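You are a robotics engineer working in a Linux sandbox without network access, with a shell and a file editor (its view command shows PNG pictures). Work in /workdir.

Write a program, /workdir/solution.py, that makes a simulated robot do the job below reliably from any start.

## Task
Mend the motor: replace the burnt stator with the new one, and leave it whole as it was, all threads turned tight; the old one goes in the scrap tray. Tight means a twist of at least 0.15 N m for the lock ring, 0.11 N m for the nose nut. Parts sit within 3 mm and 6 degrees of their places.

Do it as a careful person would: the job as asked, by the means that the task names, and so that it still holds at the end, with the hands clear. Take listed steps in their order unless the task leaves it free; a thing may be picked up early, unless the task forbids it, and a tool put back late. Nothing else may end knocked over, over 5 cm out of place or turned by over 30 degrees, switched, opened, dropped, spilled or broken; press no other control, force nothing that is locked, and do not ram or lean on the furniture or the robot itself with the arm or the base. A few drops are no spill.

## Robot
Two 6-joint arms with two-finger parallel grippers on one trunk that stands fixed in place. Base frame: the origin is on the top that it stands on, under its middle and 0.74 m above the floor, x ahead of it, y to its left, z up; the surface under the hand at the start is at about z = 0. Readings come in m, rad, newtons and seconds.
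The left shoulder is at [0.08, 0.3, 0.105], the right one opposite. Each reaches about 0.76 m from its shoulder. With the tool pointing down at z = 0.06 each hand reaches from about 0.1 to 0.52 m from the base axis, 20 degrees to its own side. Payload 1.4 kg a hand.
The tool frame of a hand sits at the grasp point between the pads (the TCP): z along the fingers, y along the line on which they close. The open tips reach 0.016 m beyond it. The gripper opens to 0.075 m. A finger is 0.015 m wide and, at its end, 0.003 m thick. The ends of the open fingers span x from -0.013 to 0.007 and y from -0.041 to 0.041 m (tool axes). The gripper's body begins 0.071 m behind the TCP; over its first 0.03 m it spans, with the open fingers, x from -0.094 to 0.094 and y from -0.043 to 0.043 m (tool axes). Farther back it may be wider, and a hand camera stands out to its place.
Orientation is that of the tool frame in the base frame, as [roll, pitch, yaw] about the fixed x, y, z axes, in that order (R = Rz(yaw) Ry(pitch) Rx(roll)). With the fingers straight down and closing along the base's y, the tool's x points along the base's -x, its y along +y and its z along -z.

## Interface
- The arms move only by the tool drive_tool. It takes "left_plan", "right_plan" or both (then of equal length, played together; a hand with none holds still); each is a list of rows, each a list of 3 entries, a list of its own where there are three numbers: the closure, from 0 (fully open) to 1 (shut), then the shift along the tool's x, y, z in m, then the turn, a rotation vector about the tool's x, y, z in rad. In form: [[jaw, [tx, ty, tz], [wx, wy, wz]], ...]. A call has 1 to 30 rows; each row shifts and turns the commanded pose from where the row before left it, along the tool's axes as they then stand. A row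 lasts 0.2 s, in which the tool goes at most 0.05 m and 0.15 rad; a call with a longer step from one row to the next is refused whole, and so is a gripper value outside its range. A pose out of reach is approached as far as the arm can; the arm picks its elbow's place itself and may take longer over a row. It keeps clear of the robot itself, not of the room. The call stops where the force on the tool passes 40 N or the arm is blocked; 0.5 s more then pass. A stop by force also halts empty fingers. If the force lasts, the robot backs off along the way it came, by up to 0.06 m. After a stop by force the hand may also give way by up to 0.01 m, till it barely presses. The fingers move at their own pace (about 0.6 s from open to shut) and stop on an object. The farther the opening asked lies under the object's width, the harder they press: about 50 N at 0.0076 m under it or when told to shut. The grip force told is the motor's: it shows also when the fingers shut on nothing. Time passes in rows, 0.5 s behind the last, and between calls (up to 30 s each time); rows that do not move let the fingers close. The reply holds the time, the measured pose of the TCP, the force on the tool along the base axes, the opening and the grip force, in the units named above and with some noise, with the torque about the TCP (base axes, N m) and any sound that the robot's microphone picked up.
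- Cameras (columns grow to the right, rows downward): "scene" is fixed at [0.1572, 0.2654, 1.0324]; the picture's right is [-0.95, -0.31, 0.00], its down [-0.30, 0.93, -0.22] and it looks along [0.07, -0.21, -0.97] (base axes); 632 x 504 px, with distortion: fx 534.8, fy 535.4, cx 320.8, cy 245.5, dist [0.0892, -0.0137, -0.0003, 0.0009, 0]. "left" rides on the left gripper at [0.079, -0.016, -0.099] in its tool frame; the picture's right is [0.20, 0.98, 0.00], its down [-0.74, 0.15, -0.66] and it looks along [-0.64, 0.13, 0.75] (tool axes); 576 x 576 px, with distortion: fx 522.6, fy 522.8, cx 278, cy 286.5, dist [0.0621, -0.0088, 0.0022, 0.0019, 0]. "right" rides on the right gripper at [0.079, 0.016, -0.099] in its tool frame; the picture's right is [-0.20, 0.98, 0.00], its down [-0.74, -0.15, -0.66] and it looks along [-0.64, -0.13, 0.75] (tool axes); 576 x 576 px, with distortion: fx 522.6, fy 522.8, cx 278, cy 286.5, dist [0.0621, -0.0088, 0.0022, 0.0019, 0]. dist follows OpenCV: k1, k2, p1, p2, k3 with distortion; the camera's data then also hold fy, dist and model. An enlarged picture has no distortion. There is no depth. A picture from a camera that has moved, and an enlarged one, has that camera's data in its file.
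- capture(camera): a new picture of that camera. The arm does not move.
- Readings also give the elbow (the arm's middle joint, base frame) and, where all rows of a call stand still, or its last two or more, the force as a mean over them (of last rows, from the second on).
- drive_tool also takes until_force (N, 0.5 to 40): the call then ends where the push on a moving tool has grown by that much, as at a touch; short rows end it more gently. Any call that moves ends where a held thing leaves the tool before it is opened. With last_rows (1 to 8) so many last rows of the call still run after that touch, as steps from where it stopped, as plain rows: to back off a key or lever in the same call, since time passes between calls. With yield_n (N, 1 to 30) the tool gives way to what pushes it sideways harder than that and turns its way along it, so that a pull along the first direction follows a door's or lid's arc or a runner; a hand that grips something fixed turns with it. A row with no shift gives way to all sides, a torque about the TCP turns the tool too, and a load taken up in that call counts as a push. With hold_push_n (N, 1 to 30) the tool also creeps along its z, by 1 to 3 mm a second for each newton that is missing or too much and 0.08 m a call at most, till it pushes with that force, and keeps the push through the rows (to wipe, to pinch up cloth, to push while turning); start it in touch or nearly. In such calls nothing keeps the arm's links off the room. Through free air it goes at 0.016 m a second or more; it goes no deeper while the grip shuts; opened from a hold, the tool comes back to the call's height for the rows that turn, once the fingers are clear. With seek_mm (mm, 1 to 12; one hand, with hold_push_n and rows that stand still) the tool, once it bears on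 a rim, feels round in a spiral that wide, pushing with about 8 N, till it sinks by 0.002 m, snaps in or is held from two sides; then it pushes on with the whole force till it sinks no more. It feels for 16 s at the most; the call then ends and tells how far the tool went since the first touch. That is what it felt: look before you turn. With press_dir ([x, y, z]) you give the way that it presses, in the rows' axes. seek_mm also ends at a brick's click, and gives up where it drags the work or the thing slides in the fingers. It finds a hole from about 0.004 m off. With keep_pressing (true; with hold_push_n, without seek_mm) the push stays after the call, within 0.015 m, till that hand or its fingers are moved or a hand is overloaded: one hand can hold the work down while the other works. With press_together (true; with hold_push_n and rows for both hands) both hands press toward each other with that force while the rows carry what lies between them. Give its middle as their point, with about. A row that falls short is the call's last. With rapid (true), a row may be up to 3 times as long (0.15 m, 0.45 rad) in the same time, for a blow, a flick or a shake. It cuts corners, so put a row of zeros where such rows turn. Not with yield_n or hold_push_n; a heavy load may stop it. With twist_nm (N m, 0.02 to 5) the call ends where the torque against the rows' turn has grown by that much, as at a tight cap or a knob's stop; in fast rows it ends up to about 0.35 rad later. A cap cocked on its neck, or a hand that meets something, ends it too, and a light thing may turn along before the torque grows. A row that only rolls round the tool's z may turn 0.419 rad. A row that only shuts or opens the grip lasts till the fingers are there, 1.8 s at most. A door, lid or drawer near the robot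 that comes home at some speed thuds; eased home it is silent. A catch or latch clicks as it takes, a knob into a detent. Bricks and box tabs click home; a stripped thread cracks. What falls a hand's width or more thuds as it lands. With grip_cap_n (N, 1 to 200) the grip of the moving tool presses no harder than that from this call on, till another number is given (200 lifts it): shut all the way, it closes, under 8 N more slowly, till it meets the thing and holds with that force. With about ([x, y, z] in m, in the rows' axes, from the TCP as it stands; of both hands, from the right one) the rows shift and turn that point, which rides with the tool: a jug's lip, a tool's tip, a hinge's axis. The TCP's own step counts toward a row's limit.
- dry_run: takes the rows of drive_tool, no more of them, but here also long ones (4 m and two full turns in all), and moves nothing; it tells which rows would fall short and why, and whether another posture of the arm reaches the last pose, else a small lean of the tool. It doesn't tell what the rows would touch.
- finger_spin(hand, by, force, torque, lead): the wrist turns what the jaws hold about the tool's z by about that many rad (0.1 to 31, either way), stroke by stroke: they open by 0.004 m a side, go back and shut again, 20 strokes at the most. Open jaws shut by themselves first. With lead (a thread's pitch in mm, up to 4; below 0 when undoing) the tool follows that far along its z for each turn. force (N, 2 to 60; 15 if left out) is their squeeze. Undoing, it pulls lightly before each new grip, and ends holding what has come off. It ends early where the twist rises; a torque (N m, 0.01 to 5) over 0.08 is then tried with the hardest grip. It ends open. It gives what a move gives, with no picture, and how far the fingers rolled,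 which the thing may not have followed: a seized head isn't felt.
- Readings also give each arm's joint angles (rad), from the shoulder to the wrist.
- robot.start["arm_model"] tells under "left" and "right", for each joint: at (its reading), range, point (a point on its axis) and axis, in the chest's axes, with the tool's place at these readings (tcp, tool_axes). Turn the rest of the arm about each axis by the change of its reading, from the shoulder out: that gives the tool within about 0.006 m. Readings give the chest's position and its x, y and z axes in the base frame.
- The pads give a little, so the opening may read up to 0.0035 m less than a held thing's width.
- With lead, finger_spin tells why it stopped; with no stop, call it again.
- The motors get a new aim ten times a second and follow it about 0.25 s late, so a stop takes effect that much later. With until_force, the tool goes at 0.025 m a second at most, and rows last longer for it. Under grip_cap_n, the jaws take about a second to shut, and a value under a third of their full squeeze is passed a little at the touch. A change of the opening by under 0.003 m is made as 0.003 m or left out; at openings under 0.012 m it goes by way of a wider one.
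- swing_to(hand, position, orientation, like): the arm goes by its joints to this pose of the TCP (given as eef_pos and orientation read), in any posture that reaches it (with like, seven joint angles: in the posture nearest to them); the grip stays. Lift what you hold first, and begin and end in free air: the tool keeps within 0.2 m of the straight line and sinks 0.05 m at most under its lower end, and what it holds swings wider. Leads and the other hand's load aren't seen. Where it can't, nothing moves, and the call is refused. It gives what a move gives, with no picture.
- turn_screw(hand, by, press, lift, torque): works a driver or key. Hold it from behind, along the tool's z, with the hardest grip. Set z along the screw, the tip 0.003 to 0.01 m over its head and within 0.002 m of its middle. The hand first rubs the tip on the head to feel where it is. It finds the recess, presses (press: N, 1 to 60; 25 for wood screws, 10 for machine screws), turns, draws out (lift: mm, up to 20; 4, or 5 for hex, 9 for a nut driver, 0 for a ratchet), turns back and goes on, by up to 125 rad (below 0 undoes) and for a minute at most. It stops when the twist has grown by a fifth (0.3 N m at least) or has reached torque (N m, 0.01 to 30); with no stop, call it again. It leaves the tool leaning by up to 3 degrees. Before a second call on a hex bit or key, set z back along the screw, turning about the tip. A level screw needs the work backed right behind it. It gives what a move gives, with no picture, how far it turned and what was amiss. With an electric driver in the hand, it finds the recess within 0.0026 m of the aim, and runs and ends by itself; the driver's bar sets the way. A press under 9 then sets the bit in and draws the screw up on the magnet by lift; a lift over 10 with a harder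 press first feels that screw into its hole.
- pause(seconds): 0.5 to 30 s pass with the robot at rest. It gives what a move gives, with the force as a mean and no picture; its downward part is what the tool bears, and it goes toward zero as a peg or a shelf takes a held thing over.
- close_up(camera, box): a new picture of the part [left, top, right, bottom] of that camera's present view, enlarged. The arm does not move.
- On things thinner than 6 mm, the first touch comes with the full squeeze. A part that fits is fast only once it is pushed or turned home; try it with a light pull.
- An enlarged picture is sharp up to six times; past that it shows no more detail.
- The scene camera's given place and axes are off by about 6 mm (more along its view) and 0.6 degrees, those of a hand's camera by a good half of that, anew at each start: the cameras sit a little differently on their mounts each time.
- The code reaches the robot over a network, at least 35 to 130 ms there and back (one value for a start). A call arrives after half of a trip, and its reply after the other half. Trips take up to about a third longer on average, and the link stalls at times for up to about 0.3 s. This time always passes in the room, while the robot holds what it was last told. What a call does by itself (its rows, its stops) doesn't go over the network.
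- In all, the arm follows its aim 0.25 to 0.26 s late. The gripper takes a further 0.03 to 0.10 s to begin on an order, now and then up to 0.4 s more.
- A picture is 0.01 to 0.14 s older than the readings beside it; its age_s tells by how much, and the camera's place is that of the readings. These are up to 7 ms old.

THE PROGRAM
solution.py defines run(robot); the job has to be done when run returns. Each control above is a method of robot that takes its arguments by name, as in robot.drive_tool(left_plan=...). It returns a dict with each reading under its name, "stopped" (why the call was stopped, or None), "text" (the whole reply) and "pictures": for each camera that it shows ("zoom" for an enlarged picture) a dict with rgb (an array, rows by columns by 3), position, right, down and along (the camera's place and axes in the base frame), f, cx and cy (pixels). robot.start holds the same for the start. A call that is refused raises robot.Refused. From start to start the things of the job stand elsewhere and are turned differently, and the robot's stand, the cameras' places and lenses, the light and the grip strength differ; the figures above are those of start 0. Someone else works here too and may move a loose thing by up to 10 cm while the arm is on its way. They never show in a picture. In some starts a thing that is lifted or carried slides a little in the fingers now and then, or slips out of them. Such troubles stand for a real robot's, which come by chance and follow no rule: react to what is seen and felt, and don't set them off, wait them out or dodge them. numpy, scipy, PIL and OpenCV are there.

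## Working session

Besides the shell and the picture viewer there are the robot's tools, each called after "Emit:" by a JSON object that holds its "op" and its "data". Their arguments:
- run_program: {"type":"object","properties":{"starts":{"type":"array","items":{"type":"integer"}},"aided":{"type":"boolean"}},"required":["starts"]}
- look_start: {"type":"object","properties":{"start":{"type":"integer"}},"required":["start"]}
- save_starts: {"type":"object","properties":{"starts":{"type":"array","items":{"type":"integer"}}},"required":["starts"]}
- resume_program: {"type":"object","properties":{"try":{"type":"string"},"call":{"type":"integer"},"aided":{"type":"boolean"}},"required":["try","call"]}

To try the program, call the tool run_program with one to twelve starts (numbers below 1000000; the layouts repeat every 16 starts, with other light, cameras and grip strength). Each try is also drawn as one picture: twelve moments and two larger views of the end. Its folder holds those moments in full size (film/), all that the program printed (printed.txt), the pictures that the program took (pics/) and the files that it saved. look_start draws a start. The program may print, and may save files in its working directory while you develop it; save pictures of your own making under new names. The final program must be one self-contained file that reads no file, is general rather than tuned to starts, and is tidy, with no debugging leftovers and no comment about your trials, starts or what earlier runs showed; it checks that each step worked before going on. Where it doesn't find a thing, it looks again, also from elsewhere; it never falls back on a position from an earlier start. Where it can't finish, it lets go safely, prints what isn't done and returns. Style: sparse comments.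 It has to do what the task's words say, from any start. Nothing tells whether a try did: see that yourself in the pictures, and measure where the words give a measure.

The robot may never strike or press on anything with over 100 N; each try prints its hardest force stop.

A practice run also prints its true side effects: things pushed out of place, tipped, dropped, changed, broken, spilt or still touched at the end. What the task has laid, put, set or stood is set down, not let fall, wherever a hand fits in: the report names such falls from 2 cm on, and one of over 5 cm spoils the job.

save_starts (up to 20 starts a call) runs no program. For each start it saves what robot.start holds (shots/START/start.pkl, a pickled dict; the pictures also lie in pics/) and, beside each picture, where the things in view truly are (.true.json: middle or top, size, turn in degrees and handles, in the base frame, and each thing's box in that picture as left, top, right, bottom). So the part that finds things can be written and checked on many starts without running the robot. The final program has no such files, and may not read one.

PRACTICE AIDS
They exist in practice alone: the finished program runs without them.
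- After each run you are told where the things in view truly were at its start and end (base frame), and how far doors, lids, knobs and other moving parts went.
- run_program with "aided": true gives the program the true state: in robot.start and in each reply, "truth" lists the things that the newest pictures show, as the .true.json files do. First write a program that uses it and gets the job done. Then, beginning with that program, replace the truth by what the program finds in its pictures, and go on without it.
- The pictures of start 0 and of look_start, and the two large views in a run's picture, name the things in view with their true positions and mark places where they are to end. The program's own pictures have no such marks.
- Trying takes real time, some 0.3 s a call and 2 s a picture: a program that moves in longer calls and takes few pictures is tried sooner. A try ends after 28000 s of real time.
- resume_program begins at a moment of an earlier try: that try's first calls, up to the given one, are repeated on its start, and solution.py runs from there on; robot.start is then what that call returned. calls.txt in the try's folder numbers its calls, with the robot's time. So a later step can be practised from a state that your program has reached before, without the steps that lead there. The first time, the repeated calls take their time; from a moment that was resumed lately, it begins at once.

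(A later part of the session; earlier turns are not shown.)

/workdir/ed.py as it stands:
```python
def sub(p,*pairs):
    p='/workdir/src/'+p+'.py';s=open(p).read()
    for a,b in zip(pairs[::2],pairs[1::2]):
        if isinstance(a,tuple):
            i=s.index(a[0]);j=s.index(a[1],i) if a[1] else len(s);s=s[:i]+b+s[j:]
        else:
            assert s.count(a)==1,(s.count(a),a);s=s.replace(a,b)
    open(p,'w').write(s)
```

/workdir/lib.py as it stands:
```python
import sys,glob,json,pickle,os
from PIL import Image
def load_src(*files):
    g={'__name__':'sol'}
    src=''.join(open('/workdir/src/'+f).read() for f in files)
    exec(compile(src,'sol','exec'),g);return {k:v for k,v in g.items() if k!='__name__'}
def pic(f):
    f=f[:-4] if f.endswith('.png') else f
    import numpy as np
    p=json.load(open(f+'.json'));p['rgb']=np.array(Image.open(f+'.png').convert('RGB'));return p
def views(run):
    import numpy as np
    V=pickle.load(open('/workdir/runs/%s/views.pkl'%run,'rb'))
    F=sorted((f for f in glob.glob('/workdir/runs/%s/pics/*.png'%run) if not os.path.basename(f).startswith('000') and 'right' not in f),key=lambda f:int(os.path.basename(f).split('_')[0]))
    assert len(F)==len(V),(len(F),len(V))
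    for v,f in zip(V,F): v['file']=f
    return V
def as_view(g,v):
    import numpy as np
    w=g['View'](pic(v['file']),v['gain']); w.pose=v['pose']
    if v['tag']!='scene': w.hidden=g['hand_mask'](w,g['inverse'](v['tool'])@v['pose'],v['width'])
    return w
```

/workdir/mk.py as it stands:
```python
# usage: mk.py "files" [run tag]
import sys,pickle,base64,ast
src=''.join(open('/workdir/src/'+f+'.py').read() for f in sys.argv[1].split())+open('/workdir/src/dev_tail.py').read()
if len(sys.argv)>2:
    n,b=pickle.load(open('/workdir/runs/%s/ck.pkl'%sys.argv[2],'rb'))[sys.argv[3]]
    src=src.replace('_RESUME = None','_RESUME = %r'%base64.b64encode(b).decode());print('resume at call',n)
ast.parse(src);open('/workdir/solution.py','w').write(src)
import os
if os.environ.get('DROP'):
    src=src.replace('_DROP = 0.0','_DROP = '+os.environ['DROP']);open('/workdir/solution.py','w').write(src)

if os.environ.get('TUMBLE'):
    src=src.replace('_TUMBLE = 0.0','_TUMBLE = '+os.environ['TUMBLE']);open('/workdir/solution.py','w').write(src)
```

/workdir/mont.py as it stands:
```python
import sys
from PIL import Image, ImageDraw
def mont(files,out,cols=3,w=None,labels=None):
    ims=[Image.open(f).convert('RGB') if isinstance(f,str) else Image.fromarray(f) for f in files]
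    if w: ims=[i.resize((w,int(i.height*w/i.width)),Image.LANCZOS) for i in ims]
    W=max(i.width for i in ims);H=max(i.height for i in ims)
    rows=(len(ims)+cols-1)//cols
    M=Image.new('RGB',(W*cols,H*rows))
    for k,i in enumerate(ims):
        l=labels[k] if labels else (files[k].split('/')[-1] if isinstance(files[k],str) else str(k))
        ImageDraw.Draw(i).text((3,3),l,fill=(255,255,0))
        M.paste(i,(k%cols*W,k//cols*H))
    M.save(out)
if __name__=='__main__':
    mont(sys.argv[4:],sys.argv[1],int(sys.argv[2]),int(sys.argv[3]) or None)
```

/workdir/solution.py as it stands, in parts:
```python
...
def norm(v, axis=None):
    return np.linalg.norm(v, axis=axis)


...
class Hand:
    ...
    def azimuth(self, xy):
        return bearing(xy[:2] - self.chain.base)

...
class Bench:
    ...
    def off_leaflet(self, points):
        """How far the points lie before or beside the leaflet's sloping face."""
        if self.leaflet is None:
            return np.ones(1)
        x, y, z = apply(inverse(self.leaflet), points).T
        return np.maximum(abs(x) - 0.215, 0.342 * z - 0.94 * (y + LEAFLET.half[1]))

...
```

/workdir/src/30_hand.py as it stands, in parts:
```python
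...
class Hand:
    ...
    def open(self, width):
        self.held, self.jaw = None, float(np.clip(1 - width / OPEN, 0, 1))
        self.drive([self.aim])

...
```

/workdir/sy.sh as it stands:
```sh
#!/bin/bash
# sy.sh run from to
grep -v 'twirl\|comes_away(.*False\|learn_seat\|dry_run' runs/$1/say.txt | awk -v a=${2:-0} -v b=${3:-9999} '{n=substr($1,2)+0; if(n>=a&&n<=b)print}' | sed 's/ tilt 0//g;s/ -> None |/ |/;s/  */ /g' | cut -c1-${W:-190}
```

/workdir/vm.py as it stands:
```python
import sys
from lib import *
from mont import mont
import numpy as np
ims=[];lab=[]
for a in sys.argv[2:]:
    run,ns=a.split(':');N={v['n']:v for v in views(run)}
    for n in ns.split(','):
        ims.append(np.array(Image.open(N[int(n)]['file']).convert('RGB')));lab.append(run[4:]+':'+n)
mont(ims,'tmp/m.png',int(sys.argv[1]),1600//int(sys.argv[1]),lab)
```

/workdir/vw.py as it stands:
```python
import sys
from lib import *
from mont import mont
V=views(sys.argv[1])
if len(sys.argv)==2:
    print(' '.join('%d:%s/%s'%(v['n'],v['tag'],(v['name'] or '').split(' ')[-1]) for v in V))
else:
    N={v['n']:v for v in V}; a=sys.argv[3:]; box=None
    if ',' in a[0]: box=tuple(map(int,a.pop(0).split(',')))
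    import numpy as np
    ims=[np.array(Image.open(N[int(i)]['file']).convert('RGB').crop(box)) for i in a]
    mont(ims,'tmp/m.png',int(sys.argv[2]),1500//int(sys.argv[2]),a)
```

View /workdir/tmp/m.png

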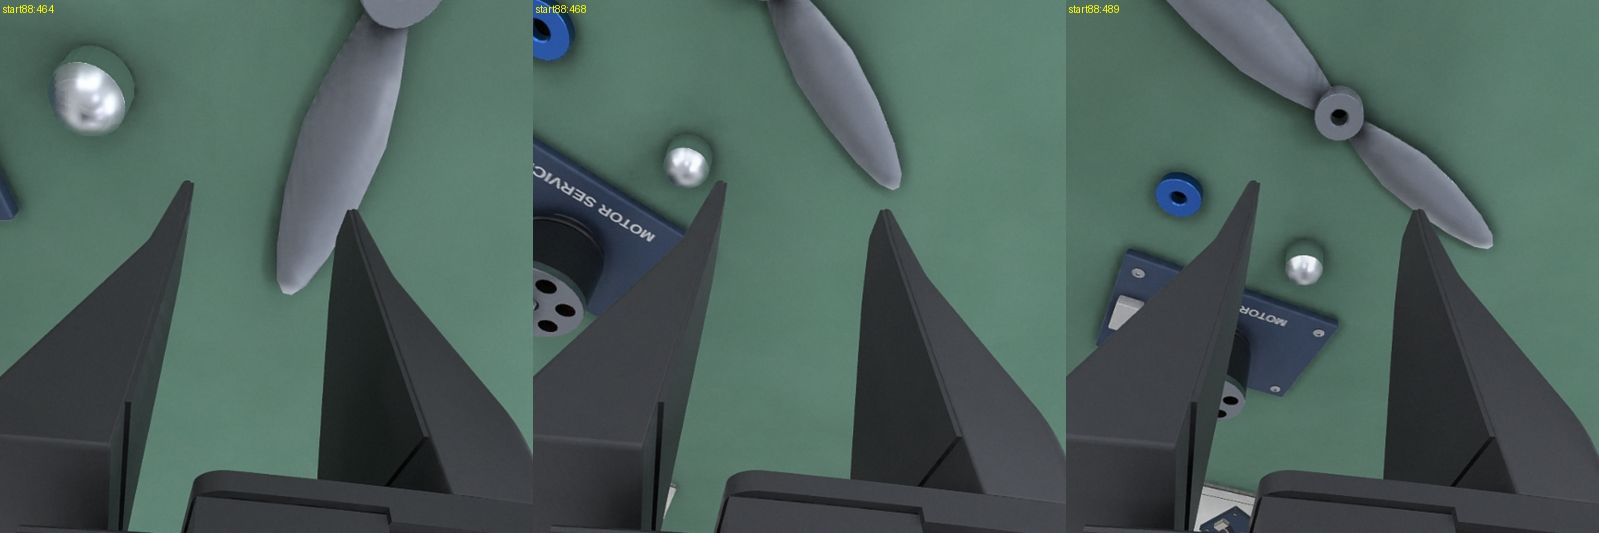

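```bash
cd /workdir && grep -H 'leant\|blocked\|rammed\|thud' runs/0[23]*/say.txt | grep '!!' | sed 's/runs.//;s/.say.txt//;s/  */ /g' | cut -c1-190 | head -30; python3 - <<'E'
import pickle,glob,numpy as np,json
for f in sorted(glob.glob('shots/*/start.pkl')):
    s=pickle.load(open(f,'rb'));p=s['pictures']['scene']
    print(f.split('/')[1],np.round(p['position'],2),end='; ')
E
```

```text
022_start16:#360 t471 !! drive_tool ['heard: thud', 'stopped in row 22 (left hand): the held thing left the tool; the commanded pose is now the measured one']
022_start16:#446 t554 !! drive_tool ['heard: thud', 'stopped in row 3 (left hand): the held thing left the tool; the commanded pose is now the measured one']
025_start35:#150 t217 !! drive_tool ['heard: thud']
025_start35:#213 t282 !! drive_tool ['heard: thud']
025_start35:#231 t300 !! drive_tool ['heard: thud']
025_start38:#149 t216 !! drive_tool ['heard: thud']
025_start38:#188 t263 !! drive_tool ['heard: thud, thud']
025_start39:#185 t247 !! drive_tool ['heard: thud']
025_start42:#205 t272 !! drive_tool ['heard: thud']
025_start42:#260 t357 !! drive_tool ['heard: thud']
025_start42:#462 t595 !! drive_tool ['heard: thud']
025_start44:#196 t255 !! drive_tool ['heard: thud']
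025_start44:#233 t296 !! drive_tool ['heard: thud']
025_start44:#308 t412 !! drive_tool ['heard: thud']
028_start32:#130 t199 !! drive_tool ['heard: thud']
028_start32:#146 t217 !! drive_tool ['heard: thud']
028_start32:#371 t485 !! drive_tool ['heard: thud']
028_start32:#501 t652 !! drive_tool ['heard: thud']
028_start32:#576 t727 !! drive_tool ['heard: thud']
028_start32:#619 t768 !! drive_tool ['heard: thud']
028_start45:#130 t193 !! drive_tool ['heard: thud']
028_start45:#146 t208 !! drive_tool ['heard: thud']
028_start45:#181 t246 !! drive_tool ['heard: thud']
028_start45:#254 t351 !! drive_tool ['heard: thud']
028_start46:#1207 t2058 !! drive_tool ['heard: thud']
028_start46:#1235 t2091 !! drive_tool ['heard: thud']
028_start46:#1309 t2202 !! drive_tool ['heard: thud']
028_start46:#1364 t2288 !! drive_tool ['heard: thud']
028_start46:#1382 t2308 !! drive_tool ['heard: thud']
028_start46:#1925 t2586 !! drive_tool ['heard: thud']
0 [0.16 0.27 1.03]; 1 [0.22 0.27 1.05]; 10 [-0.32  0.12  0.71]; 1007 [-0.32 -0.26  0.62]; 11 [-0.13 -0.02  0.88]; 12 [0.14 0.01 0.97]; 13 [-0.27 -0.16  0.88]; 14 [-0.51  0.19  0.52]; 15 [ 0.04 -0.03  0.99]; 16 [ 0.03 -0.05  1.01]; 17 [0.24 0.3  1.04]; 18 [0.26 1.19 0.91]; 19 [-0.07  0.35  1.4 ]; 2 [-0.3  -0.3   0.73]; 20 [-0.17  0.26  1.29]; 2001 [-0.05  0.21  1.36]; 2002 [0.05 0.13 1.08]; 2003 [-0.48  0.12  0.7 ]; 2004 [0.08 0.11 1.02]; 2005 [-0.51  0.2   1.07]; 2006 [-0.09  0.24  1.32]; 2007 [0.68 0.38 1.27]; 2008 [0.12 0.31 1.34]; 2009 [-0.09  0.06  1.04]; 2010 [0.2  0.28 0.98]; 2011 [0.17 0.34 0.96]; 2012 [0.19 0.07 0.98]; 2013 [-0.12  0.17  1.01]; 2014 [-0.85 -0.    0.57]; 2015 [0.25 0.37 1.  ]; 2016 [-0.09  0.13  0.99]; 2017 [0.2  0.21 1.05]; 2018 [-0.22  0.14  1.35]; 2019 [0.1  0.3  1.08]; 2020 [0.04 0.08 1.01]; 2021 [-0.62  0.16  0.95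]; 2022 [0.   0.25 0.99]; 2023 [0.34 0.2  0.99]; 2024 [-0.33  0.11  0.75]; 2025 [-0.41 -0.2   0.79]; 2026 [0.04 0.2  0.95]; 2027 [0.15 0.27 0.98]; 2028 [0.11 0.11 0.96]; 2029 [-0.01  0.2   1.05]; 2030 [-0.32  0.21  0.81]; 2031 [0.28 0.35 1.01]; 2032 [0.06 0.39 0.98]; 2033 [0.16 0.15 1.05]; 2034 [-0.22 -0.1   0.91]; 2035 [-0.62 -0.1   1.05]; 2036 [0.02 0.06 1.  ]; 2037 [-0.35  0.09  0.72]; 2038 [0.08 0.28 1.01]; 21 [-0.38  0.07  0.69]; 22 [0.03 0.29 0.99]; 23 [0.43 0.2  0.99]; 24 [0.15 0.2  1.  ]; 25 [-0.43 -0.36  1.19]; 26 [-0.64  0.01  0.88]; 27 [0.24 0.38 0.96]; 28 [0.35 0.34 0.95]; 29 [-0.1   0.17  1.02]; 3 [0.04 0.37 1.05]; 30 [-0.46  0.13  0.63]; 31 [0.18 0.36 1.  ]; 39 [-0.09  0.29  0.76]; 4 [-0.03  0.04  0.98]; 45 [-0.63 -0.15  1.05]; 5 [-0.29  0.24  0.79]; 55 [0.53 0.3  0.95]; 6 [-0.26 -0.29  0.65]; 7 [-0.18  0.2   0.71]; 8 [0.02 0.09 0.98]; 9 [-0.08  0.03  1.04]; 999991 [0.39 0.21 0.99]; 
```

```bash
cd /workdir && grep -H 'leant\|blocked\|rammed' runs/*/say.txt | grep '!!' | sed 's/runs.//;s/.say.txt//;s/  */ /g' | cut -c1-190 | head -30; python3 - <<'E'
import pickle,glob,numpy as np,json
from PIL import Image
ims=[]
for s in (80,82,83,85,86,88,92,93):
    im=Image.open(sorted(glob.glob('runs/030_start%d/film/*'%s))[0]).convert('RGB');ims.append(im.resize((400,int(400*im.size[1]/im.size[0]))))
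    L=pickle.load(open('runs/030_start%d/log.pkl'%s,'rb'))
    print(s,np.round(L[0][3]['pictures']['scene']['position'],2), 'min swivel',min(r['left_joint angles'][0] for n,_,_,r in L if 'left_joint angles' in r))
W,H=ims[0].size;m=Image.new('RGB',(4*W,2*H))
for i,im in enumerate(ims): m.paste(im,(i%4*W,i//4*H))
m.save('tmp/m.png')
E
```

```text
028_start47:#286 t424 !! drive_tool ['the left forearm leant on something, up to 13 N', "stopped in row 14 (left hand): the arm was blocked (forearm on the robot's body); the commanded pose 
028_start47:#290 t431 !! drive_tool ['the left forearm leant on something, up to 5 N']
029_start71:#202 t294 !! drive_tool ['the left forearm leant on something, up to 6 N']
030_start88:#476 t642 !! drive_tool ['the left forearm leant on something, up to 18 N', "stopped in row 7 (left hand): the arm was blocked (forearm on the robot's body); the commanded pose i
80 [-0.    0.33  0.98] min swivel -0.798
82 [-0.42 -0.18  0.65] min swivel -0.908
83 [-0.12  0.29  1.39] min swivel -0.853
85 [-0.21  0.21  0.88] min swivel -0.831
86 [-0.46 -0.23  1.04] min swivel -0.805
88 [0.16 0.17 1.01] min swivel -0.796
92 [0.41 0.37 0.93] min swivel -0.796
93 [-0.2   0.13  1.36] min swivel -0.888
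```

View /workdir/tmp/m.png

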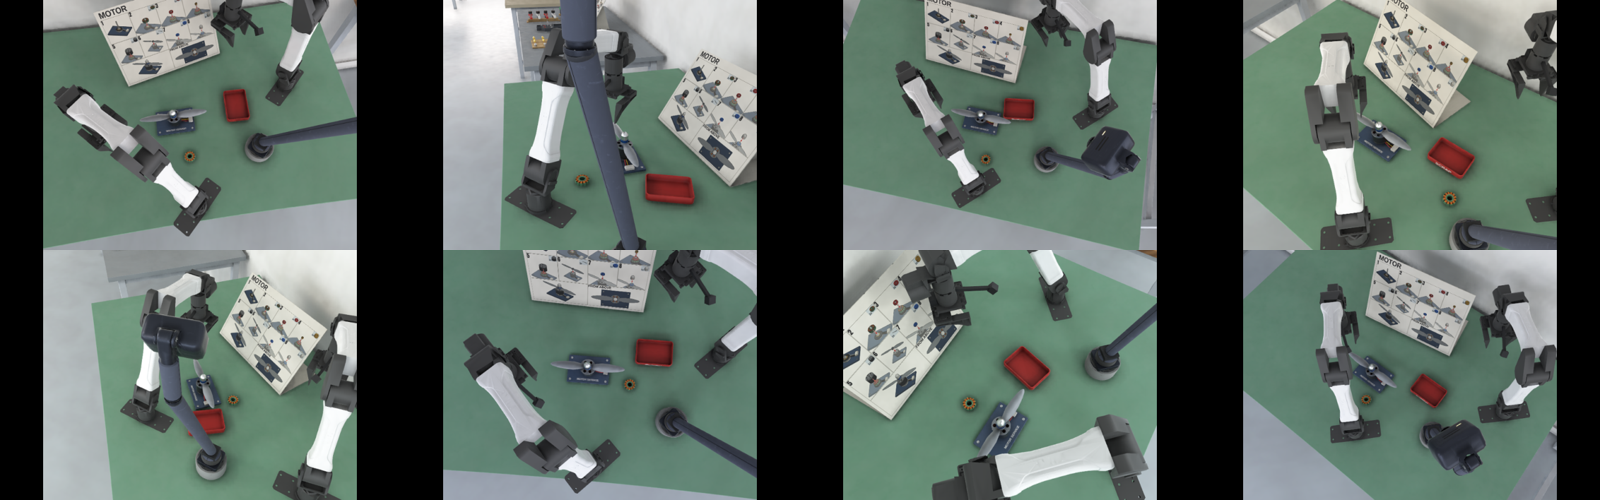

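```bash
cd /workdir && W=200 ./sy.sh 029_start71 195 204 | head; W=160 ./sy.sh 028_start51 160 200 | head -24; python3 vw.py 028_start51 | awk '$1>=165 && $1<=200' | head -20
```

```text
#197 t287 still_bare(. nut T[360.4 301.1 1.8] tilt 9 yaw 11) -> True 
#202 t294 !! drive_tool ['the left forearm leant on something, up to 6 N']
#203 t294 sight(nut . [362.7 301.8] 0.02) -> T[360.8 297.5 2.4] tilt 7 yaw 11 {[0.362, 0.301] z0.0 yaw 79.0 n203}
#203 t294 set_down(nut T[360.9 294.3 21. ] tilt 138 yaw 95 0.0436) | tcp[-80. 169.3 67.4] r-1.35 l-0.73 w43.3 tw-0.06 
#203 t294 pick(nut .)
#164 t230 shut(propeller T[292.3 136.8 60. ] yaw 47 35) | tcp[-0. 0.7 77.7] r1.44 l-0.00 w22.9 foot[-0.5 0.4 60. ] hold[ 0.5 0. 17.7] -0.1 tw0.00 
#165 t231 park(propeller)
#167 t233 @@ DROP propeller | tcp[ 40.3 41.5 135.6] r1.60 l0.00 w22.9 foot[ 40. 41.1 117.9] hold[ 0.5 0. 17.7] -0.1 tw-0.04
#168 t235 ** Mishap in park(propeller): the part slipped out of the fingers | tcp[ 40.2 41.3 135.4] r1.60 l0.00 w75.1 tw-0.01
#168 t235 recover(propeller)
#169 t236 search(propeller [332.6 178.1])
#172 t239 sight(propeller . [332.6 178.1] 0.12 0.68) -> T[342.1 179.6 11.4] yaw 93 {[0.342, 0.175] z0.008 yaw -88.0 tilt 180 n172}
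#173 t239 sharpen(propeller T[342.1 179.6 11.4] yaw 93 .) -> (0.8574 T[343.5 179.2 8.4] yaw 93) 
#173 t239 take_off(propeller)
#173 t239 pick(propeller .)
#176 t245 sight(propeller . [342.1 179.6] 0.02) -> T[343.6 175.9 8.5] yaw 93 {[0.342, 0.175] z0.008 yaw -88.0 tilt 180 n176}
#178 t247 sight(propeller . [343.6 175.9] 0.02) -> T[343.3 175.8 7.4] yaw 93 {[0.342, 0.175] z0.008 yaw -88.0 tilt 180 n178}
#179 t247 sharpen(propeller T[343.3 175.8 7.4] yaw 93 .) -> (0.9044 T[343. 176.4 6.3] yaw 93) 
#184 t252 shut(propeller T[343. 176.4 6.3] yaw 93 35) | tcp[49.8 40.5 24. ] r2.03 l-0.15 w22.9 foot[49.7 39.6 6.3] hold[-1.8 0. 17.6] -9.0 tw0.03 
#185 t253 park(propeller)
#188 t256 still_bare(. propeller T[417.1 253.4 0. ] yaw 105) -> True 
#196 t262 sight(propeller . [418.8 255.6] 0.02) -> T[417.7 254.6 -0.3] yaw 106 {[0.417, 0.254] z0.0 yaw -76.0 tilt 180 n196}
#196 t262 set_down(propeller T[416.8 254.4 17.7] tilt 9 yaw -76 0.0439) | tcp[127.3 124.1 42.7] r1.94 l-0.15 w44.0 tw0.03 
#196 t262 take_off(bell)
#200 t272 level_on_shaft(bell .) -> 0.02247 {[0.29, 0.134] z0.023 yaw -135.0 n200}
1:scene/nut 4:sweep/nut 7:sweep/nut 10:sweep/nut 13:sweep/nut 16:sweep/nut 19:sweep/nut 22:watch/nut 25:watch/nut 28:watch/nut 31:watch/nut 34:watch/nut 35:zoom__zoom2/nut 38:inspect/nut 40:grasp/nut 49:grasp/nut 58:grasp/nut 67:grasp/nut 76:grasp/nut 85:grasp/nut 94:grasp/nut 103:grasp/nut 112:grasp/nut 121:grasp/nut 130:park/nut 138:set_down/nut 141:inspect/washer 150:park/washer 157:set_down/washer 159:inspect/propeller 172:watch/propeller 173:zoom__zoom2/propeller 176:pick/propeller 178:pick/propeller 179:zoom__zoom2/propeller 188:park/propeller 196:set_down/propeller 200:inspect/bell 213:watch/bell 214:scene/bell 217:watch/bell 220:watch/bell 223:watch/bell 224:zoom__zoom2/bell 227:inspect/spacer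 236:park/spacer 243:set_down/spacer 246:inspect/ring 248:grasp/ring 257:grasp/ring 266:grasp/ring 275:grasp/ring 284:grasp/ring 293:park/ring 300:set_down/ring 304:inspect/stator 317:watch/stator 318:zoom__zoom2/stator 321:pick/stator 323:pick/stator 324:zoom__zoom2/stator 333:scrap/stator 339:set_down/stator 340:scrap/stator 350:pick/stator 352:pick/stator 353:zoom__zoom2/stator 361:measure/stator 362:zoom__zoom2/stator 365:measure/stator 366:zoom__zoom2/stator 376:inspect/stator 381:pick/ring 383:pick/ring 384:zoom__zoom2/ring 396:watch/ring 397:zoom__zoom2/ring 400:pick/ring 402:pick/ring 403:zoom__zoom2/ring 412:park/ring 419:set_down/ring 422:pick/ring 424:pick/ring 425:zoom__zoom2/ring 433:measure/ring 434:zoom__zoom2/ring 437:measure/ring 438:zoom__zoom2/ring 449:grasp/ring 457:grasp/ring 465:grasp/ring 473:grasp/ring 481:grasp/ring 495:inspect/ring 499:pick/spacer 501:pick/spacer 502:zoom__zoom2/spacer 514:watch/spacer 515:zoom__zoom2/spacer 518:pick/spacer 520:pick/spacer 521:zoom__zoom2/spacer 529:measure/spacer 530:zoom__zoom2/spacer 542:inspect/spacer 546:pick/bell 548:pick/bell 549:zoom__zoom2/bell 560:inspect/bell 562:inspect/bell 565:watch/bell 566:zoom__zoom2/bell 569:pick/bell 571:pick/bell 572:zoom__zoom2/bell 580:measure/bell 581:zoom__zoom2/bell 584:measure/bell 585:zoom__zoom2/bell 598:park/bell 605:set_down/bell 608:pick/bell 610:pick/bell 611:zoom__zoom2/bell 619:measure/bell 620:zoom__zoom2/bell 623:measure/bell 624:zoom__zoom2/bell 637:measure/bell 638:zoom__zoom2/bell 641:measure/bell 642:zoom__zoom2/bell 656:park/bell 663:set_down/bell 666:pick/bell 668:pick/bell 669:zoom__zoom2/bell 677:measure/bell 678:zoom__zoom2/bell 681:measure/bell 682:zoom__zoom2/bell 695:measure/bell 696:zoom__zoom2/bell 699:measure/bell 700:zoom__zoom2/bell 714:park/bell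 721:set_down/bell 724:pick/bell 726:pick/bell 727:zoom__zoom2/bell 735:measure/bell 736:zoom__zoom2/bell 739:measure/bell 740:zoom__zoom2/bell 753:measure/bell 754:zoom__zoom2/bell 757:measure/bell 758:zoom__zoom2/bell 771:park/bell 778:set_down/bell 781:pick/bell 783:pick/bell 784:zoom__zoom2/bell 792:measure/bell 793:zoom__zoom2/bell 796:measure/bell 797:zoom__zoom2/bell 811:park/bell 818:set_down/bell
```

```bash
cd /workdir && python3 vw.py 030_start82 | tr ' ' '\n' | grep propeller | tr '\n' ' '; python3 vm.py 4 028_start51:172,176,179,196 030_start88:489,490 030_start82:$(python3 vw.py 030_start82 | tr ' ' '\n' | grep 'pick/propeller\|zoom__zoom2/propeller' | head -3 | cut -d: -f1 | sed -n '1p;3p' | tr '\n' ',' | sed 's/,$//')
```

```text
157:inspect/propeller 166:park/propeller 173:set_down/propeller 468:pick/propeller 470:pick/propeller 471:zoom__zoom2/propeller 479:measure/propeller 480:zoom__zoom2/propeller 490:inspect/propeller 
```

View /workdir/tmp/m.png

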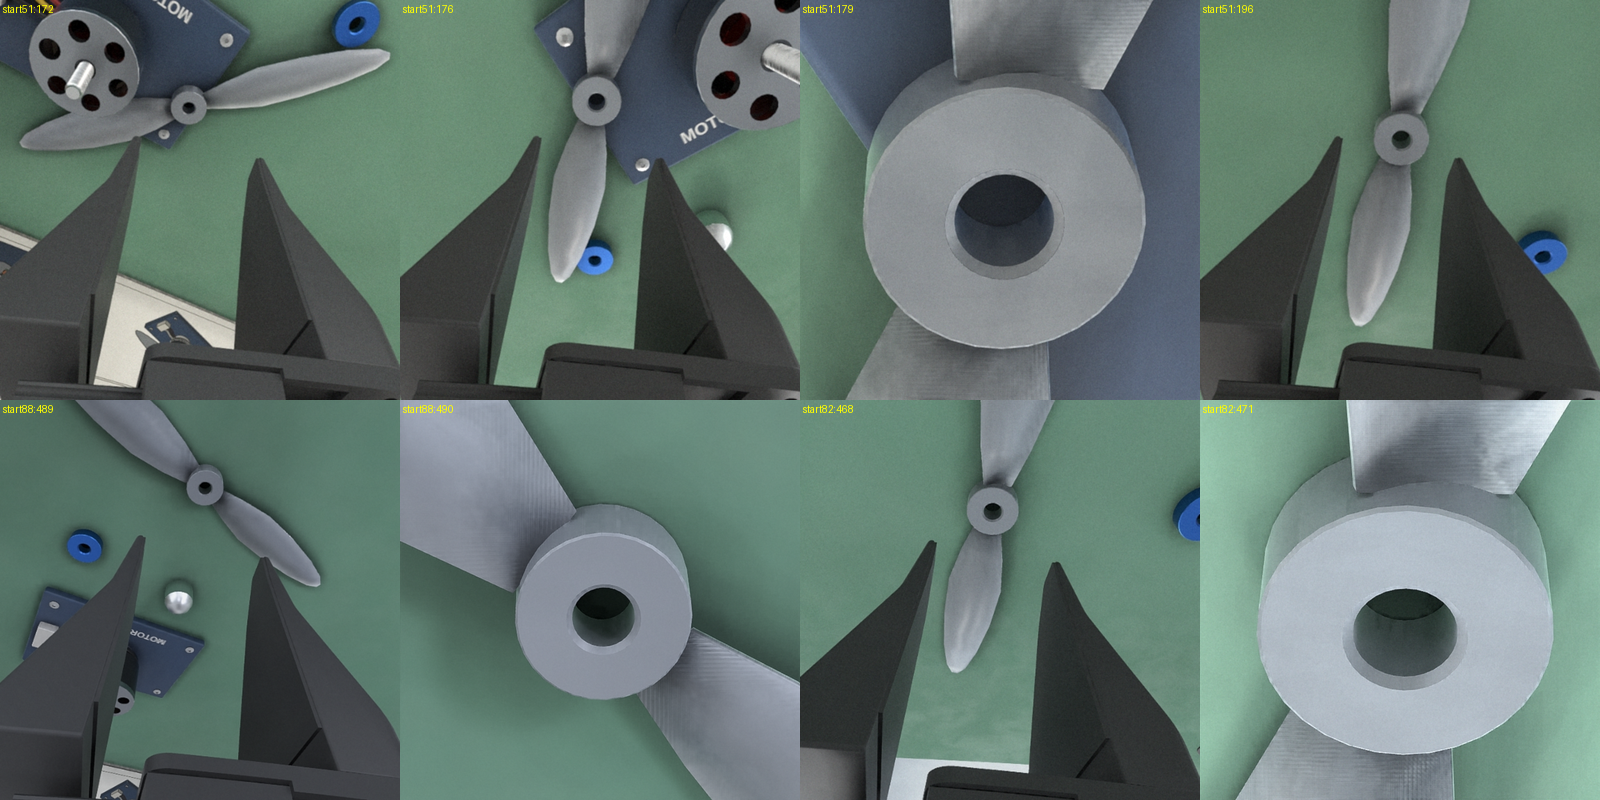

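```bash
cd /workdir && cat > tmp/e1.py <<'E'
import sys; sys.path.insert(0,'/workdir')
from ed import sub
sub('40_job', '''        return [at[:2] for at in found if 0.09 < norm(at[:2] - base) < 0.55 and self.bench.off_leaflet(at) > 0][:3]
''', '''        ahead = (at for at in found if 0.09 < norm(at[:2] - base) < 0.55 and -1.55 < self.hand.azimuth(at) < 2.2)
        return [at[:2] for at in ahead if self.bench.off_leaflet(at) > 0][:3]
''')
E
python3 tmp/e1.py && DROP=0.3 python3 mk.py "10_base 20_plate 25_parts 30_hand 40_job" && grep -n "^_TUMBLE\|^_DROP" solution.py
```

```text
2038:_DROP = 0.3
2062:_TUMBLE = 0.0
```

Emit:
{"op": "run_program", "data": {"starts": [96,97,98,99,100,101,102,103,106,107,110,111], "aided": true}}

```text
start 96: the program ran to its end; ended at 1158 s after 805 calls; force stops 0; side effects: none; picture: runs/031_start96/film.png
truly, at the start (base frame, m): new stator middle [0.19, 0.178, 0.007], turned 155.0 degrees; rotor bell middle [0.325, 0.099, 0.041], turned -135.0 degrees; long propeller middle [0.325, 0.099, 0.065], turned -135.0 degrees; propeller washer middle [0.325, 0.099, 0.074], turned -135.0 degrees; lock ring middle [0.325, 0.099, 0.04], turned -135.0 degrees; nose nut middle [0.325, 0.099, 0.091], turned -135.0 degrees; burnt stator middle [0.325, 0.099, 0.029], turned -135.0 degrees; scrap tray top [0.168, -0.098, 0.004], turned -47.0 degrees; scrap tray middle [0.168, -0.098, 0.013], turned -47.0 degrees; leaflet middle [0.558, -0.138, 0.133], turned -121.0 degrees
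truly, at the end (base frame, m): new stator middle [0.325, 0.099, 0.029], turned 161.0 degrees; rotor bell middle [0.325, 0.099, 0.041], turned 174.0 degrees; long propeller middle [0.325, 0.099, 0.065], turned 47.0 degrees; propeller washer middle [0.325, 0.099, 0.074], turned -136.0 degrees; lock ring middle [0.325, 0.099, 0.04], turned -129.0 degrees; nose nut middle [0.325, 0.099, 0.091], turned -62.0 degrees; burnt stator middle [0.171, -0.091, 0.011], turned 141.0 degrees; scrap tray top [0.168, -0.098, 0.004], turned -47.0 degrees; scrap tray middle [0.168, -0.098, 0.013], turned -47.0 degrees; leaflet middle [0.558, -0.138, 0.133], turned -121.0 degrees

start 97: the program ran to its end; ended at 646 s after 520 calls; force stops 0; side effects: none; picture: runs/031_start97/film.png
truly, at the start (base frame, m): new stator middle [0.186, 0.123, 0.007], turned 135.0 degrees; rotor bell middle [0.396, 0.17, 0.041], turned -135.0 degrees; long propeller middle [0.396, 0.17, 0.065], turned -135.0 degrees; propeller washer middle [0.396, 0.17, 0.074], turned -135.0 degrees; nose nut middle [0.396, 0.17, 0.091], turned -135.0 degrees; burnt stator middle [0.396, 0.17, 0.029], turned -135.0 degrees; scrap tray top [0.326, -0.001, 0.004], turned -147.0 degrees; scrap tray middle [0.326, -0.001, 0.013], turned -147.0 degrees; leaflet middle [0.638, -0.055, 0.133], turned -121.0 degrees
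truly, at the end (base frame, m): new stator middle [0.396, 0.17, 0.029], turned 168.0 degrees; brass spacer middle [0.348, 0.156, 0.013], turned -178.0 degrees; rotor bell middle [0.42, 0.352, 0.018], turned -105.0 degrees; long propeller middle [0.264, 0.303, 0.005], turned -111.0 degrees; propeller washer middle [0.362, 0.302, 0.004], turned -113.0 degrees; lock ring middle [0.396, 0.17, 0.04], turned -135.0 degrees; nose nut middle [0.312, 0.233, 0.013], turned -68.0 degrees; burnt stator middle [0.323, -0.002, 0.011], turned -159.0 degrees; scrap tray top [0.326, -0.001, 0.004], turned -147.0 degrees; scrap tray middle [0.326, -0.001, 0.013], turned -147.0 degrees; leaflet middle [0.638, -0.055, 0.133], turned -121.0 degrees
Stopped: the brass spacer is not where it was. Not done: put on the brass spacer, put on the rotor bell, put on the propeller, put on the propeller washer, put on the nose nut.

start 98: the program ran to its end; ended at 930 s after 660 calls; force stops 0; side effects: none; picture: runs/031_start98/film.png
truly, at the start (base frame, m): new stator middle [0.197, 0.255, 0.007], turned 24.0 degrees; rotor bell middle [0.361, 0.205, 0.041], turned -135.0 degrees; long propeller middle [0.361, 0.205, 0.065], turned -135.0 degrees; propeller washer middle [0.361, 0.205, 0.074], turned -135.0 degrees; nose nut middle [0.361, 0.205, 0.091], turned -135.0 degrees; burnt stator middle [0.361, 0.205, 0.029], turned -135.0 degrees; scrap tray top [0.291, 0.025, 0.004], turned 115.0 degrees; scrap tray middle [0.291, 0.025, 0.013], turned 115.0 degrees; leaflet middle [0.608, -0.011, 0.133], turned -128.0 degrees
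truly, at the end (base frame, m): new stator middle [0.361, 0.205, 0.029], turned 0.0 degrees; rotor bell middle [0.36, 0.205, 0.041], turned -139.0 degrees; long propeller middle [0.361, 0.205, 0.065], turned 45.0 degrees; propeller washer middle [0.361, 0.205, 0.074], turned -118.0 degrees; lock ring middle [0.361, 0.205, 0.04], turned -26.0 degrees; nose nut middle [0.361, 0.205, 0.091], turned -73.0 degrees; burnt stator middle [0.285, 0.026, 0.011], turned -89.0 degrees; scrap tray top [0.291, 0.025, 0.004], turned 115.0 degrees; scrap tray middle [0.291, 0.025, 0.013], turned 115.0 degrees; leaflet middle [0.608, -0.011, 0.133], turned -128.0 degrees

start 99: the program ran to its end; ended at 1230 s after 1071 calls; force stops 0; side effects: none; picture: runs/031_start99/film.png
truly, at the start (base frame, m): new stator middle [0.136, 0.209, 0.007], turned -159.0 degrees; rotor bell middle [0.29, 0.134, 0.041], turned -135.0 degrees; long propeller middle [0.29, 0.134, 0.065], turned -135.0 degrees; nose nut middle [0.29, 0.134, 0.091], turned -135.0 degrees; scrap tray top [0.244, -0.026, 0.004], turned -126.0 degrees; scrap tray middle [0.244, -0.026, 0.013], turned -126.0 degrees; leaflet middle [0.579, -0.016, 0.133], turned -139.0 degrees
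truly, at the end (base frame, m): new stator middle [0.29, 0.135, 0.029], turned -179.0 degrees; rotor bell middle [0.29, 0.134, 0.041], turned -124.0 degrees; long propeller middle [0.383, 0.152, 0.01], turned -89.0 degrees; propeller washer middle [0.358, 0.321, 0.004], turned -122.0 degrees; lock ring middle [0.29, 0.134, 0.04], turned -124.0 degrees; nose nut middle [0.302, 0.284, 0.013], turned 154.0 degrees; burnt stator middle [0.247, -0.027, 0.011], turned -161.0 degrees; scrap tray top [0.244, -0.026, 0.004], turned -126.0 degrees; scrap tray middle [0.244, -0.026, 0.013], turned -126.0 degrees; leaflet middle [0.579, -0.016, 0.133], turned -139.0 degrees
Stopped: the propeller lies out of reach. Not done: put on the propeller, put on the propeller washer, put on the nose nut.

start 100: the program ran to its end; ended at 979 s after 746 calls; force stops 0; side effects: none; picture: runs/031_start100/film.png
truly, at the start (base frame, m): new stator middle [0.454, 0.113, 0.007], turned -35.0 degrees; rotor bell middle [0.325, 0.17, 0.041], turned -135.0 degrees; long propeller middle [0.325, 0.17, 0.065], turned -135.0 degrees; propeller washer middle [0.325, 0.17, 0.074], turned -135.0 degrees; nose nut middle [0.325, 0.17, 0.091], turned -135.0 degrees; burnt stator middle [0.325, 0.17, 0.029], turned -135.0 degrees; scrap tray top [0.226, 0.024, 0.004], turned -69.0 degrees; scrap tray middle [0.226, 0.024, 0.013], turned -69.0 degrees; leaflet middle [0.602, -0.117, 0.133], turned -135.0 degrees
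truly, at the end (base frame, m): new stator middle [0.326, 0.17, 0.029], turned -43.0 degrees; rotor bell middle [0.325, 0.17, 0.041], turned -107.0 degrees; long propeller middle [0.325, 0.17, 0.065], turned -134.0 degrees; propeller washer middle [0.325, 0.169, 0.074], turned -139.0 degrees; lock ring middle [0.325, 0.17, 0.04], turned 67.0 degrees; nose nut middle [0.325, 0.17, 0.091], turned 58.0 degrees; burnt stator middle [0.222, 0.026, 0.011], turned -89.0 degrees; scrap tray top [0.226, 0.024, 0.004], turned -69.0 degrees; scrap tray middle [0.226, 0.024, 0.013], turned -69.0 degrees; leaflet middle [0.602, -0.117, 0.133], turned -135.0 degrees

start 101: the program ran to its end; ended at 570 s after 414 calls; force stops 1, the hardest at 40 N; side effects: none; picture: runs/031_start101/film.png
truly, at the start (base frame, m): new stator middle [0.122, 0.021, 0.007], turned 151.0 degrees; rotor bell middle [0.361, 0.205, 0.041], turned -135.0 degrees; long propeller middle [0.361, 0.205, 0.065], turned -135.0 degrees; propeller washer middle [0.361, 0.205, 0.074], turned -135.0 degrees; nose nut middle [0.361, 0.205, 0.091], turned -135.0 degrees; burnt stator middle [0.361, 0.205, 0.029], turned -135.0 degrees; scrap tray top [0.255, -0.014, 0.004], turned -135.0 degrees; leaflet middle [0.611, 0.046, 0.133], turned -148.0 degrees; scrap tray middle [0.255, -0.014, 0.013], turned -135.0 degrees
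truly, at the end (base frame, m): new stator middle [0.361, 0.205, 0.029], turned 71.0 degrees; brass spacer middle [0.253, 0.247, 0.005], turned -128.0 degrees; rotor bell middle [0.248, 0.12, 0.018], turned -161.0 degrees; long propeller middle [0.393, 0.445, 0.005], turned -134.0 degrees; lock ring middle [0.274, 0.518, 0.005], turned 173.0 degrees; nose nut middle [0.3, 0.298, 0.013], turned -51.0 degrees; burnt stator middle [0.255, -0.016, 0.011], turned -176.0 degrees; scrap tray top [0.255, -0.014, 0.004], turned -135.0 degrees; scrap tray middle [0.255, -0.014, 0.013], turned -135.0 degrees; leaflet middle [0.611, 0.046, 0.133], turned -148.0 degrees
Stopped: there is no room for the lock ring. Not done: put on the lock ring, put on the brass spacer, put on the rotor bell, put on the propeller, put on the propeller washer, put on the nose nut.

start 102: the program ran to its end; ended at 1173 s after 862 calls; force stops 0; side effects: none; picture: runs/031_start102/film.png
truly, at the start (base frame, m): new stator middle [0.269, 0.049, 0.007], turned 134.0 degrees; rotor bell middle [0.255, 0.17, 0.041], turned -135.0 degrees; long propeller middle [0.255, 0.17, 0.065], turned -135.0 degrees; propeller washer middle [0.255, 0.17, 0.074], turned -135.0 degrees; nose nut middle [0.255, 0.17, 0.091], turned -135.0 degrees; burnt stator middle [0.255, 0.17, 0.029], turned -135.0 degrees; scrap tray top [0.13, 0.092, 0.004], turned 126.0 degrees; leaflet middle [0.568, 0.04, 0.133], turned -120.0 degrees; scrap tray middle [0.13, 0.092, 0.013], turned 126.0 degrees
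truly, at the end (base frame, m): new stator middle [0.255, 0.17, 0.029], turned 151.0 degrees; rotor bell middle [0.255, 0.17, 0.041], turned 156.0 degrees; long propeller middle [0.254, 0.17, 0.065], turned -133.0 degrees; propeller washer middle [0.255, 0.17, 0.074], turned -55.0 degrees; lock ring middle [0.255, 0.17, 0.04], turned -49.0 degrees; nose nut middle [0.255, 0.17, 0.091], turned -112.0 degrees; burnt stator middle [0.131, 0.091, 0.024], turned 130.0 degrees; scrap tray top [0.128, 0.09, 0.004], turned 126.0 degrees; leaflet middle [0.568, 0.04, 0.133], turned -120.0 degrees; scrap tray middle [0.128, 0.09, 0.013], turned 126.0 degrees

start 103: the program ran to its end; ended at 1013 s after 804 calls; force stops 0; side effects: none; picture: runs/031_start103/film.png
truly, at the start (base frame, m): new stator middle [0.433, -0.046, 0.007], turned 9.0 degrees; rotor bell middle [0.45, 0.09, 0.041], turned 180.0 degrees; long propeller middle [0.45, 0.09, 0.065], turned -180.0 degrees; propeller washer middle [0.45, 0.09, 0.074], turned -180.0 degrees; lock ring middle [0.45, 0.09, 0.04], turned -180.0 degrees; nose nut middle [0.45, 0.09, 0.091], turned 180.0 degrees; burnt stator middle [0.45, 0.09, 0.029], turned -180.0 degrees; scrap tray top [0.22, 0.01, 0.004], turned -180.0 degrees; leaflet middle [0.557, -0.281, 0.133], turned -175.0 degrees; scrap tray middle [0.22, 0.01, 0.013], turned -180.0 degrees
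truly, at the end (base frame, m): new stator middle [0.45, 0.09, 0.029], turned 98.0 degrees; rotor bell middle [0.45, 0.09, 0.041], turned 179.0 degrees; long propeller middle [0.45, 0.09, 0.065], turned -179.0 degrees; propeller washer middle [0.45, 0.089, 0.074], turned -175.0 degrees; lock ring middle [0.45, 0.09, 0.04], turned -137.0 degrees; nose nut middle [0.45, 0.09, 0.091], turned -41.0 degrees; burnt stator middle [0.223, 0.01, 0.011], turned 131.0 degrees; scrap tray top [0.22, 0.009, 0.004], turned 180.0 degrees; leaflet middle [0.557, -0.281, 0.133], turned -175.0 degrees; scrap tray middle [0.22, 0.009, 0.013], turned 180.0 degrees

start 106: the program ran to its end; ended at 990 s after 775 calls; force stops 0; side effects: none; picture: runs/031_start106/film.png
truly, at the start (base frame, m): new stator middle [0.332, 0.006, 0.007], turned 94.0 degrees; rotor bell middle [0.29, 0.134, 0.041], turned -135.0 degrees; long propeller middle [0.29, 0.134, 0.065], turned -135.0 degrees; propeller washer middle [0.29, 0.134, 0.074], turned -135.0 degrees; lock ring middle [0.29, 0.134, 0.04], turned -135.0 degrees; nose nut middle [0.29, 0.134, 0.091], turned -135.0 degrees; scrap tray top [0.184, -0.085, 0.004], turned -135.0 degrees; leaflet middle [0.537, -0.065, 0.133], turned -146.0 degrees; scrap tray middle [0.184, -0.085, 0.013], turned -135.0 degrees
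truly, at the end (base frame, m): new stator middle [0.29, 0.134, 0.029], turned 8.0 degrees; rotor bell middle [0.29, 0.135, 0.041], turned -137.0 degrees; long propeller middle [0.29, 0.134, 0.065], turned 46.0 degrees; propeller washer middle [0.29, 0.134, 0.074], turned -143.0 degrees; lock ring middle [0.29, 0.134, 0.04], turned -126.0 degrees; nose nut middle [0.29, 0.134, 0.091], turned -67.0 degrees; burnt stator middle [0.189, -0.085, 0.011], turned -160.0 degrees; scrap tray top [0.184, -0.085, 0.004], turned -135.0 degrees; leaflet middle [0.537, -0.065, 0.133], turned -146.0 degrees; scrap tray middle [0.184, -0.085, 0.013], turned -135.0 degrees

start 107: the program ran to its end; ended at 1130 s after 848 calls; force stops 0; side effects: none; picture: runs/031_start107/film.png
truly, at the start (base frame, m): new stator middle [0.168, -0.03, 0.007], turned -83.0 degrees; rotor bell middle [0.325, 0.099, 0.041], turned -135.0 degrees; long propeller middle [0.325, 0.099, 0.065], turned -135.0 degrees; propeller washer middle [0.325, 0.099, 0.074], turned -135.0 degrees; nose nut middle [0.325, 0.099, 0.091], turned -135.0 degrees; scrap tray top [0.219, -0.12, 0.004], turned -135.0 degrees; scrap tray middle [0.219, -0.12, 0.013], turned -135.0 degrees; leaflet middle [0.586, 0.026, 0.133], turned -123.0 degrees
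truly, at the end (base frame, m): rotor bell middle [0.326, 0.099, 0.041], turned -143.0 degrees; long propeller middle [0.325, 0.099, 0.065], turned -139.0 degrees; propeller washer middle [0.326, 0.099, 0.074], turned -148.0 degrees; nose nut middle [0.265, 0.175, 0.013], turned 70.0 degrees; burnt stator middle [0.222, -0.122, 0.011], turned -146.0 degrees; scrap tray top [0.219, -0.12, 0.004], turned -135.0 degrees; scrap tray middle [0.219, -0.12, 0.013], turned -135.0 degrees; leaflet middle [0.586, 0.026, 0.133], turned -123.0 degrees
Stopped: the thread of the nose nut did not catch. Not done: put on the nose nut.

start 110: the program ran to its end; ended at 1024 s after 1015 calls; force stops 0; side effects: none; picture: runs/031_start110/film.png
truly, at the start (base frame, m): new stator middle [0.071, 0.055, 0.007], turned 179.0 degrees; rotor bell middle [0.325, 0.17, 0.041], turned -135.0 degrees; long propeller middle [0.325, 0.17, 0.065], turned -135.0 degrees; propeller washer middle [0.325, 0.17, 0.074], turned -135.0 degrees; nose nut middle [0.325, 0.17, 0.091], turned -135.0 degrees; scrap tray top [0.219, -0.049, 0.004], turned -135.0 degrees; scrap tray middle [0.219, -0.049, 0.013], turned -135.0 degrees; leaflet middle [0.603, 0.03, 0.133], turned -148.0 degrees
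truly, at the end (base frame, m): rotor bell middle [0.326, 0.17, 0.041], turned -134.0 degrees; long propeller middle [0.407, 0.351, 0.005], turned 119.0 degrees; propeller washer middle [-0.122, 0.173, 0.004], turned -110.0 degrees; nose nut middle [0.306, 0.497, 0.013], turned -73.0 degrees; burnt stator middle [0.212, -0.04, 0.011], turned -173.0 degrees; scrap tray top [0.219, -0.05, 0.004], turned -135.0 degrees; scrap tray middle [0.219, -0.05, 0.013], turned -135.0 degrees; leaflet middle [0.603, 0.03, 0.133], turned -148.0 degrees
Stopped: the propeller washer cannot be found. Not done: lay out the propeller washer, put on the propeller, put on the propeller washer, put on the nose nut.

start 111: the program ran to its end; ended at 953 s after 792 calls; force stops 0; side effects: none; picture: runs/031_start111/film.png
truly, at the start (base frame, m): new stator middle [0.312, 0.191, 0.007], turned 166.0 degrees; rotor bell middle [0.325, 0.099, 0.041], turned -135.0 degrees; long propeller middle [0.325, 0.099, 0.065], turned -135.0 degrees; propeller washer middle [0.325, 0.099, 0.074], turned -135.0 degrees; nose nut middle [0.325, 0.099, 0.091], turned -135.0 degrees; burnt stator middle [0.325, 0.099, 0.029], turned -135.0 degrees; scrap tray top [0.243, -0.078, 0.004], turned -147.0 degrees; scrap tray middle [0.243, -0.078, 0.013], turned -147.0 degrees; leaflet middle [0.678, -0.096, 0.133], turned -130.0 degrees
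truly, at the end (base frame, m): new stator middle [0.325, 0.099, 0.029], turned -167.0 degrees; rotor bell middle [0.326, 0.099, 0.041], turned -136.0 degrees; long propeller middle [0.325, 0.099, 0.065], turned 47.0 degrees; propeller washer middle [0.325, 0.098, 0.074], turned -134.0 degrees; lock ring middle [0.325, 0.099, 0.04], turned -36.0 degrees; nose nut middle [0.325, 0.099, 0.091], turned 97.0 degrees; burnt stator middle [0.244, -0.074, 0.011], turned -164.0 degrees; scrap tray top [0.243, -0.078, 0.004], turned -147.0 degrees; scrap tray middle [0.243, -0.078, 0.013], turned -147.0 degrees; leaflet middle [0.678, -0.096, 0.133], turned -130.0 degrees
```

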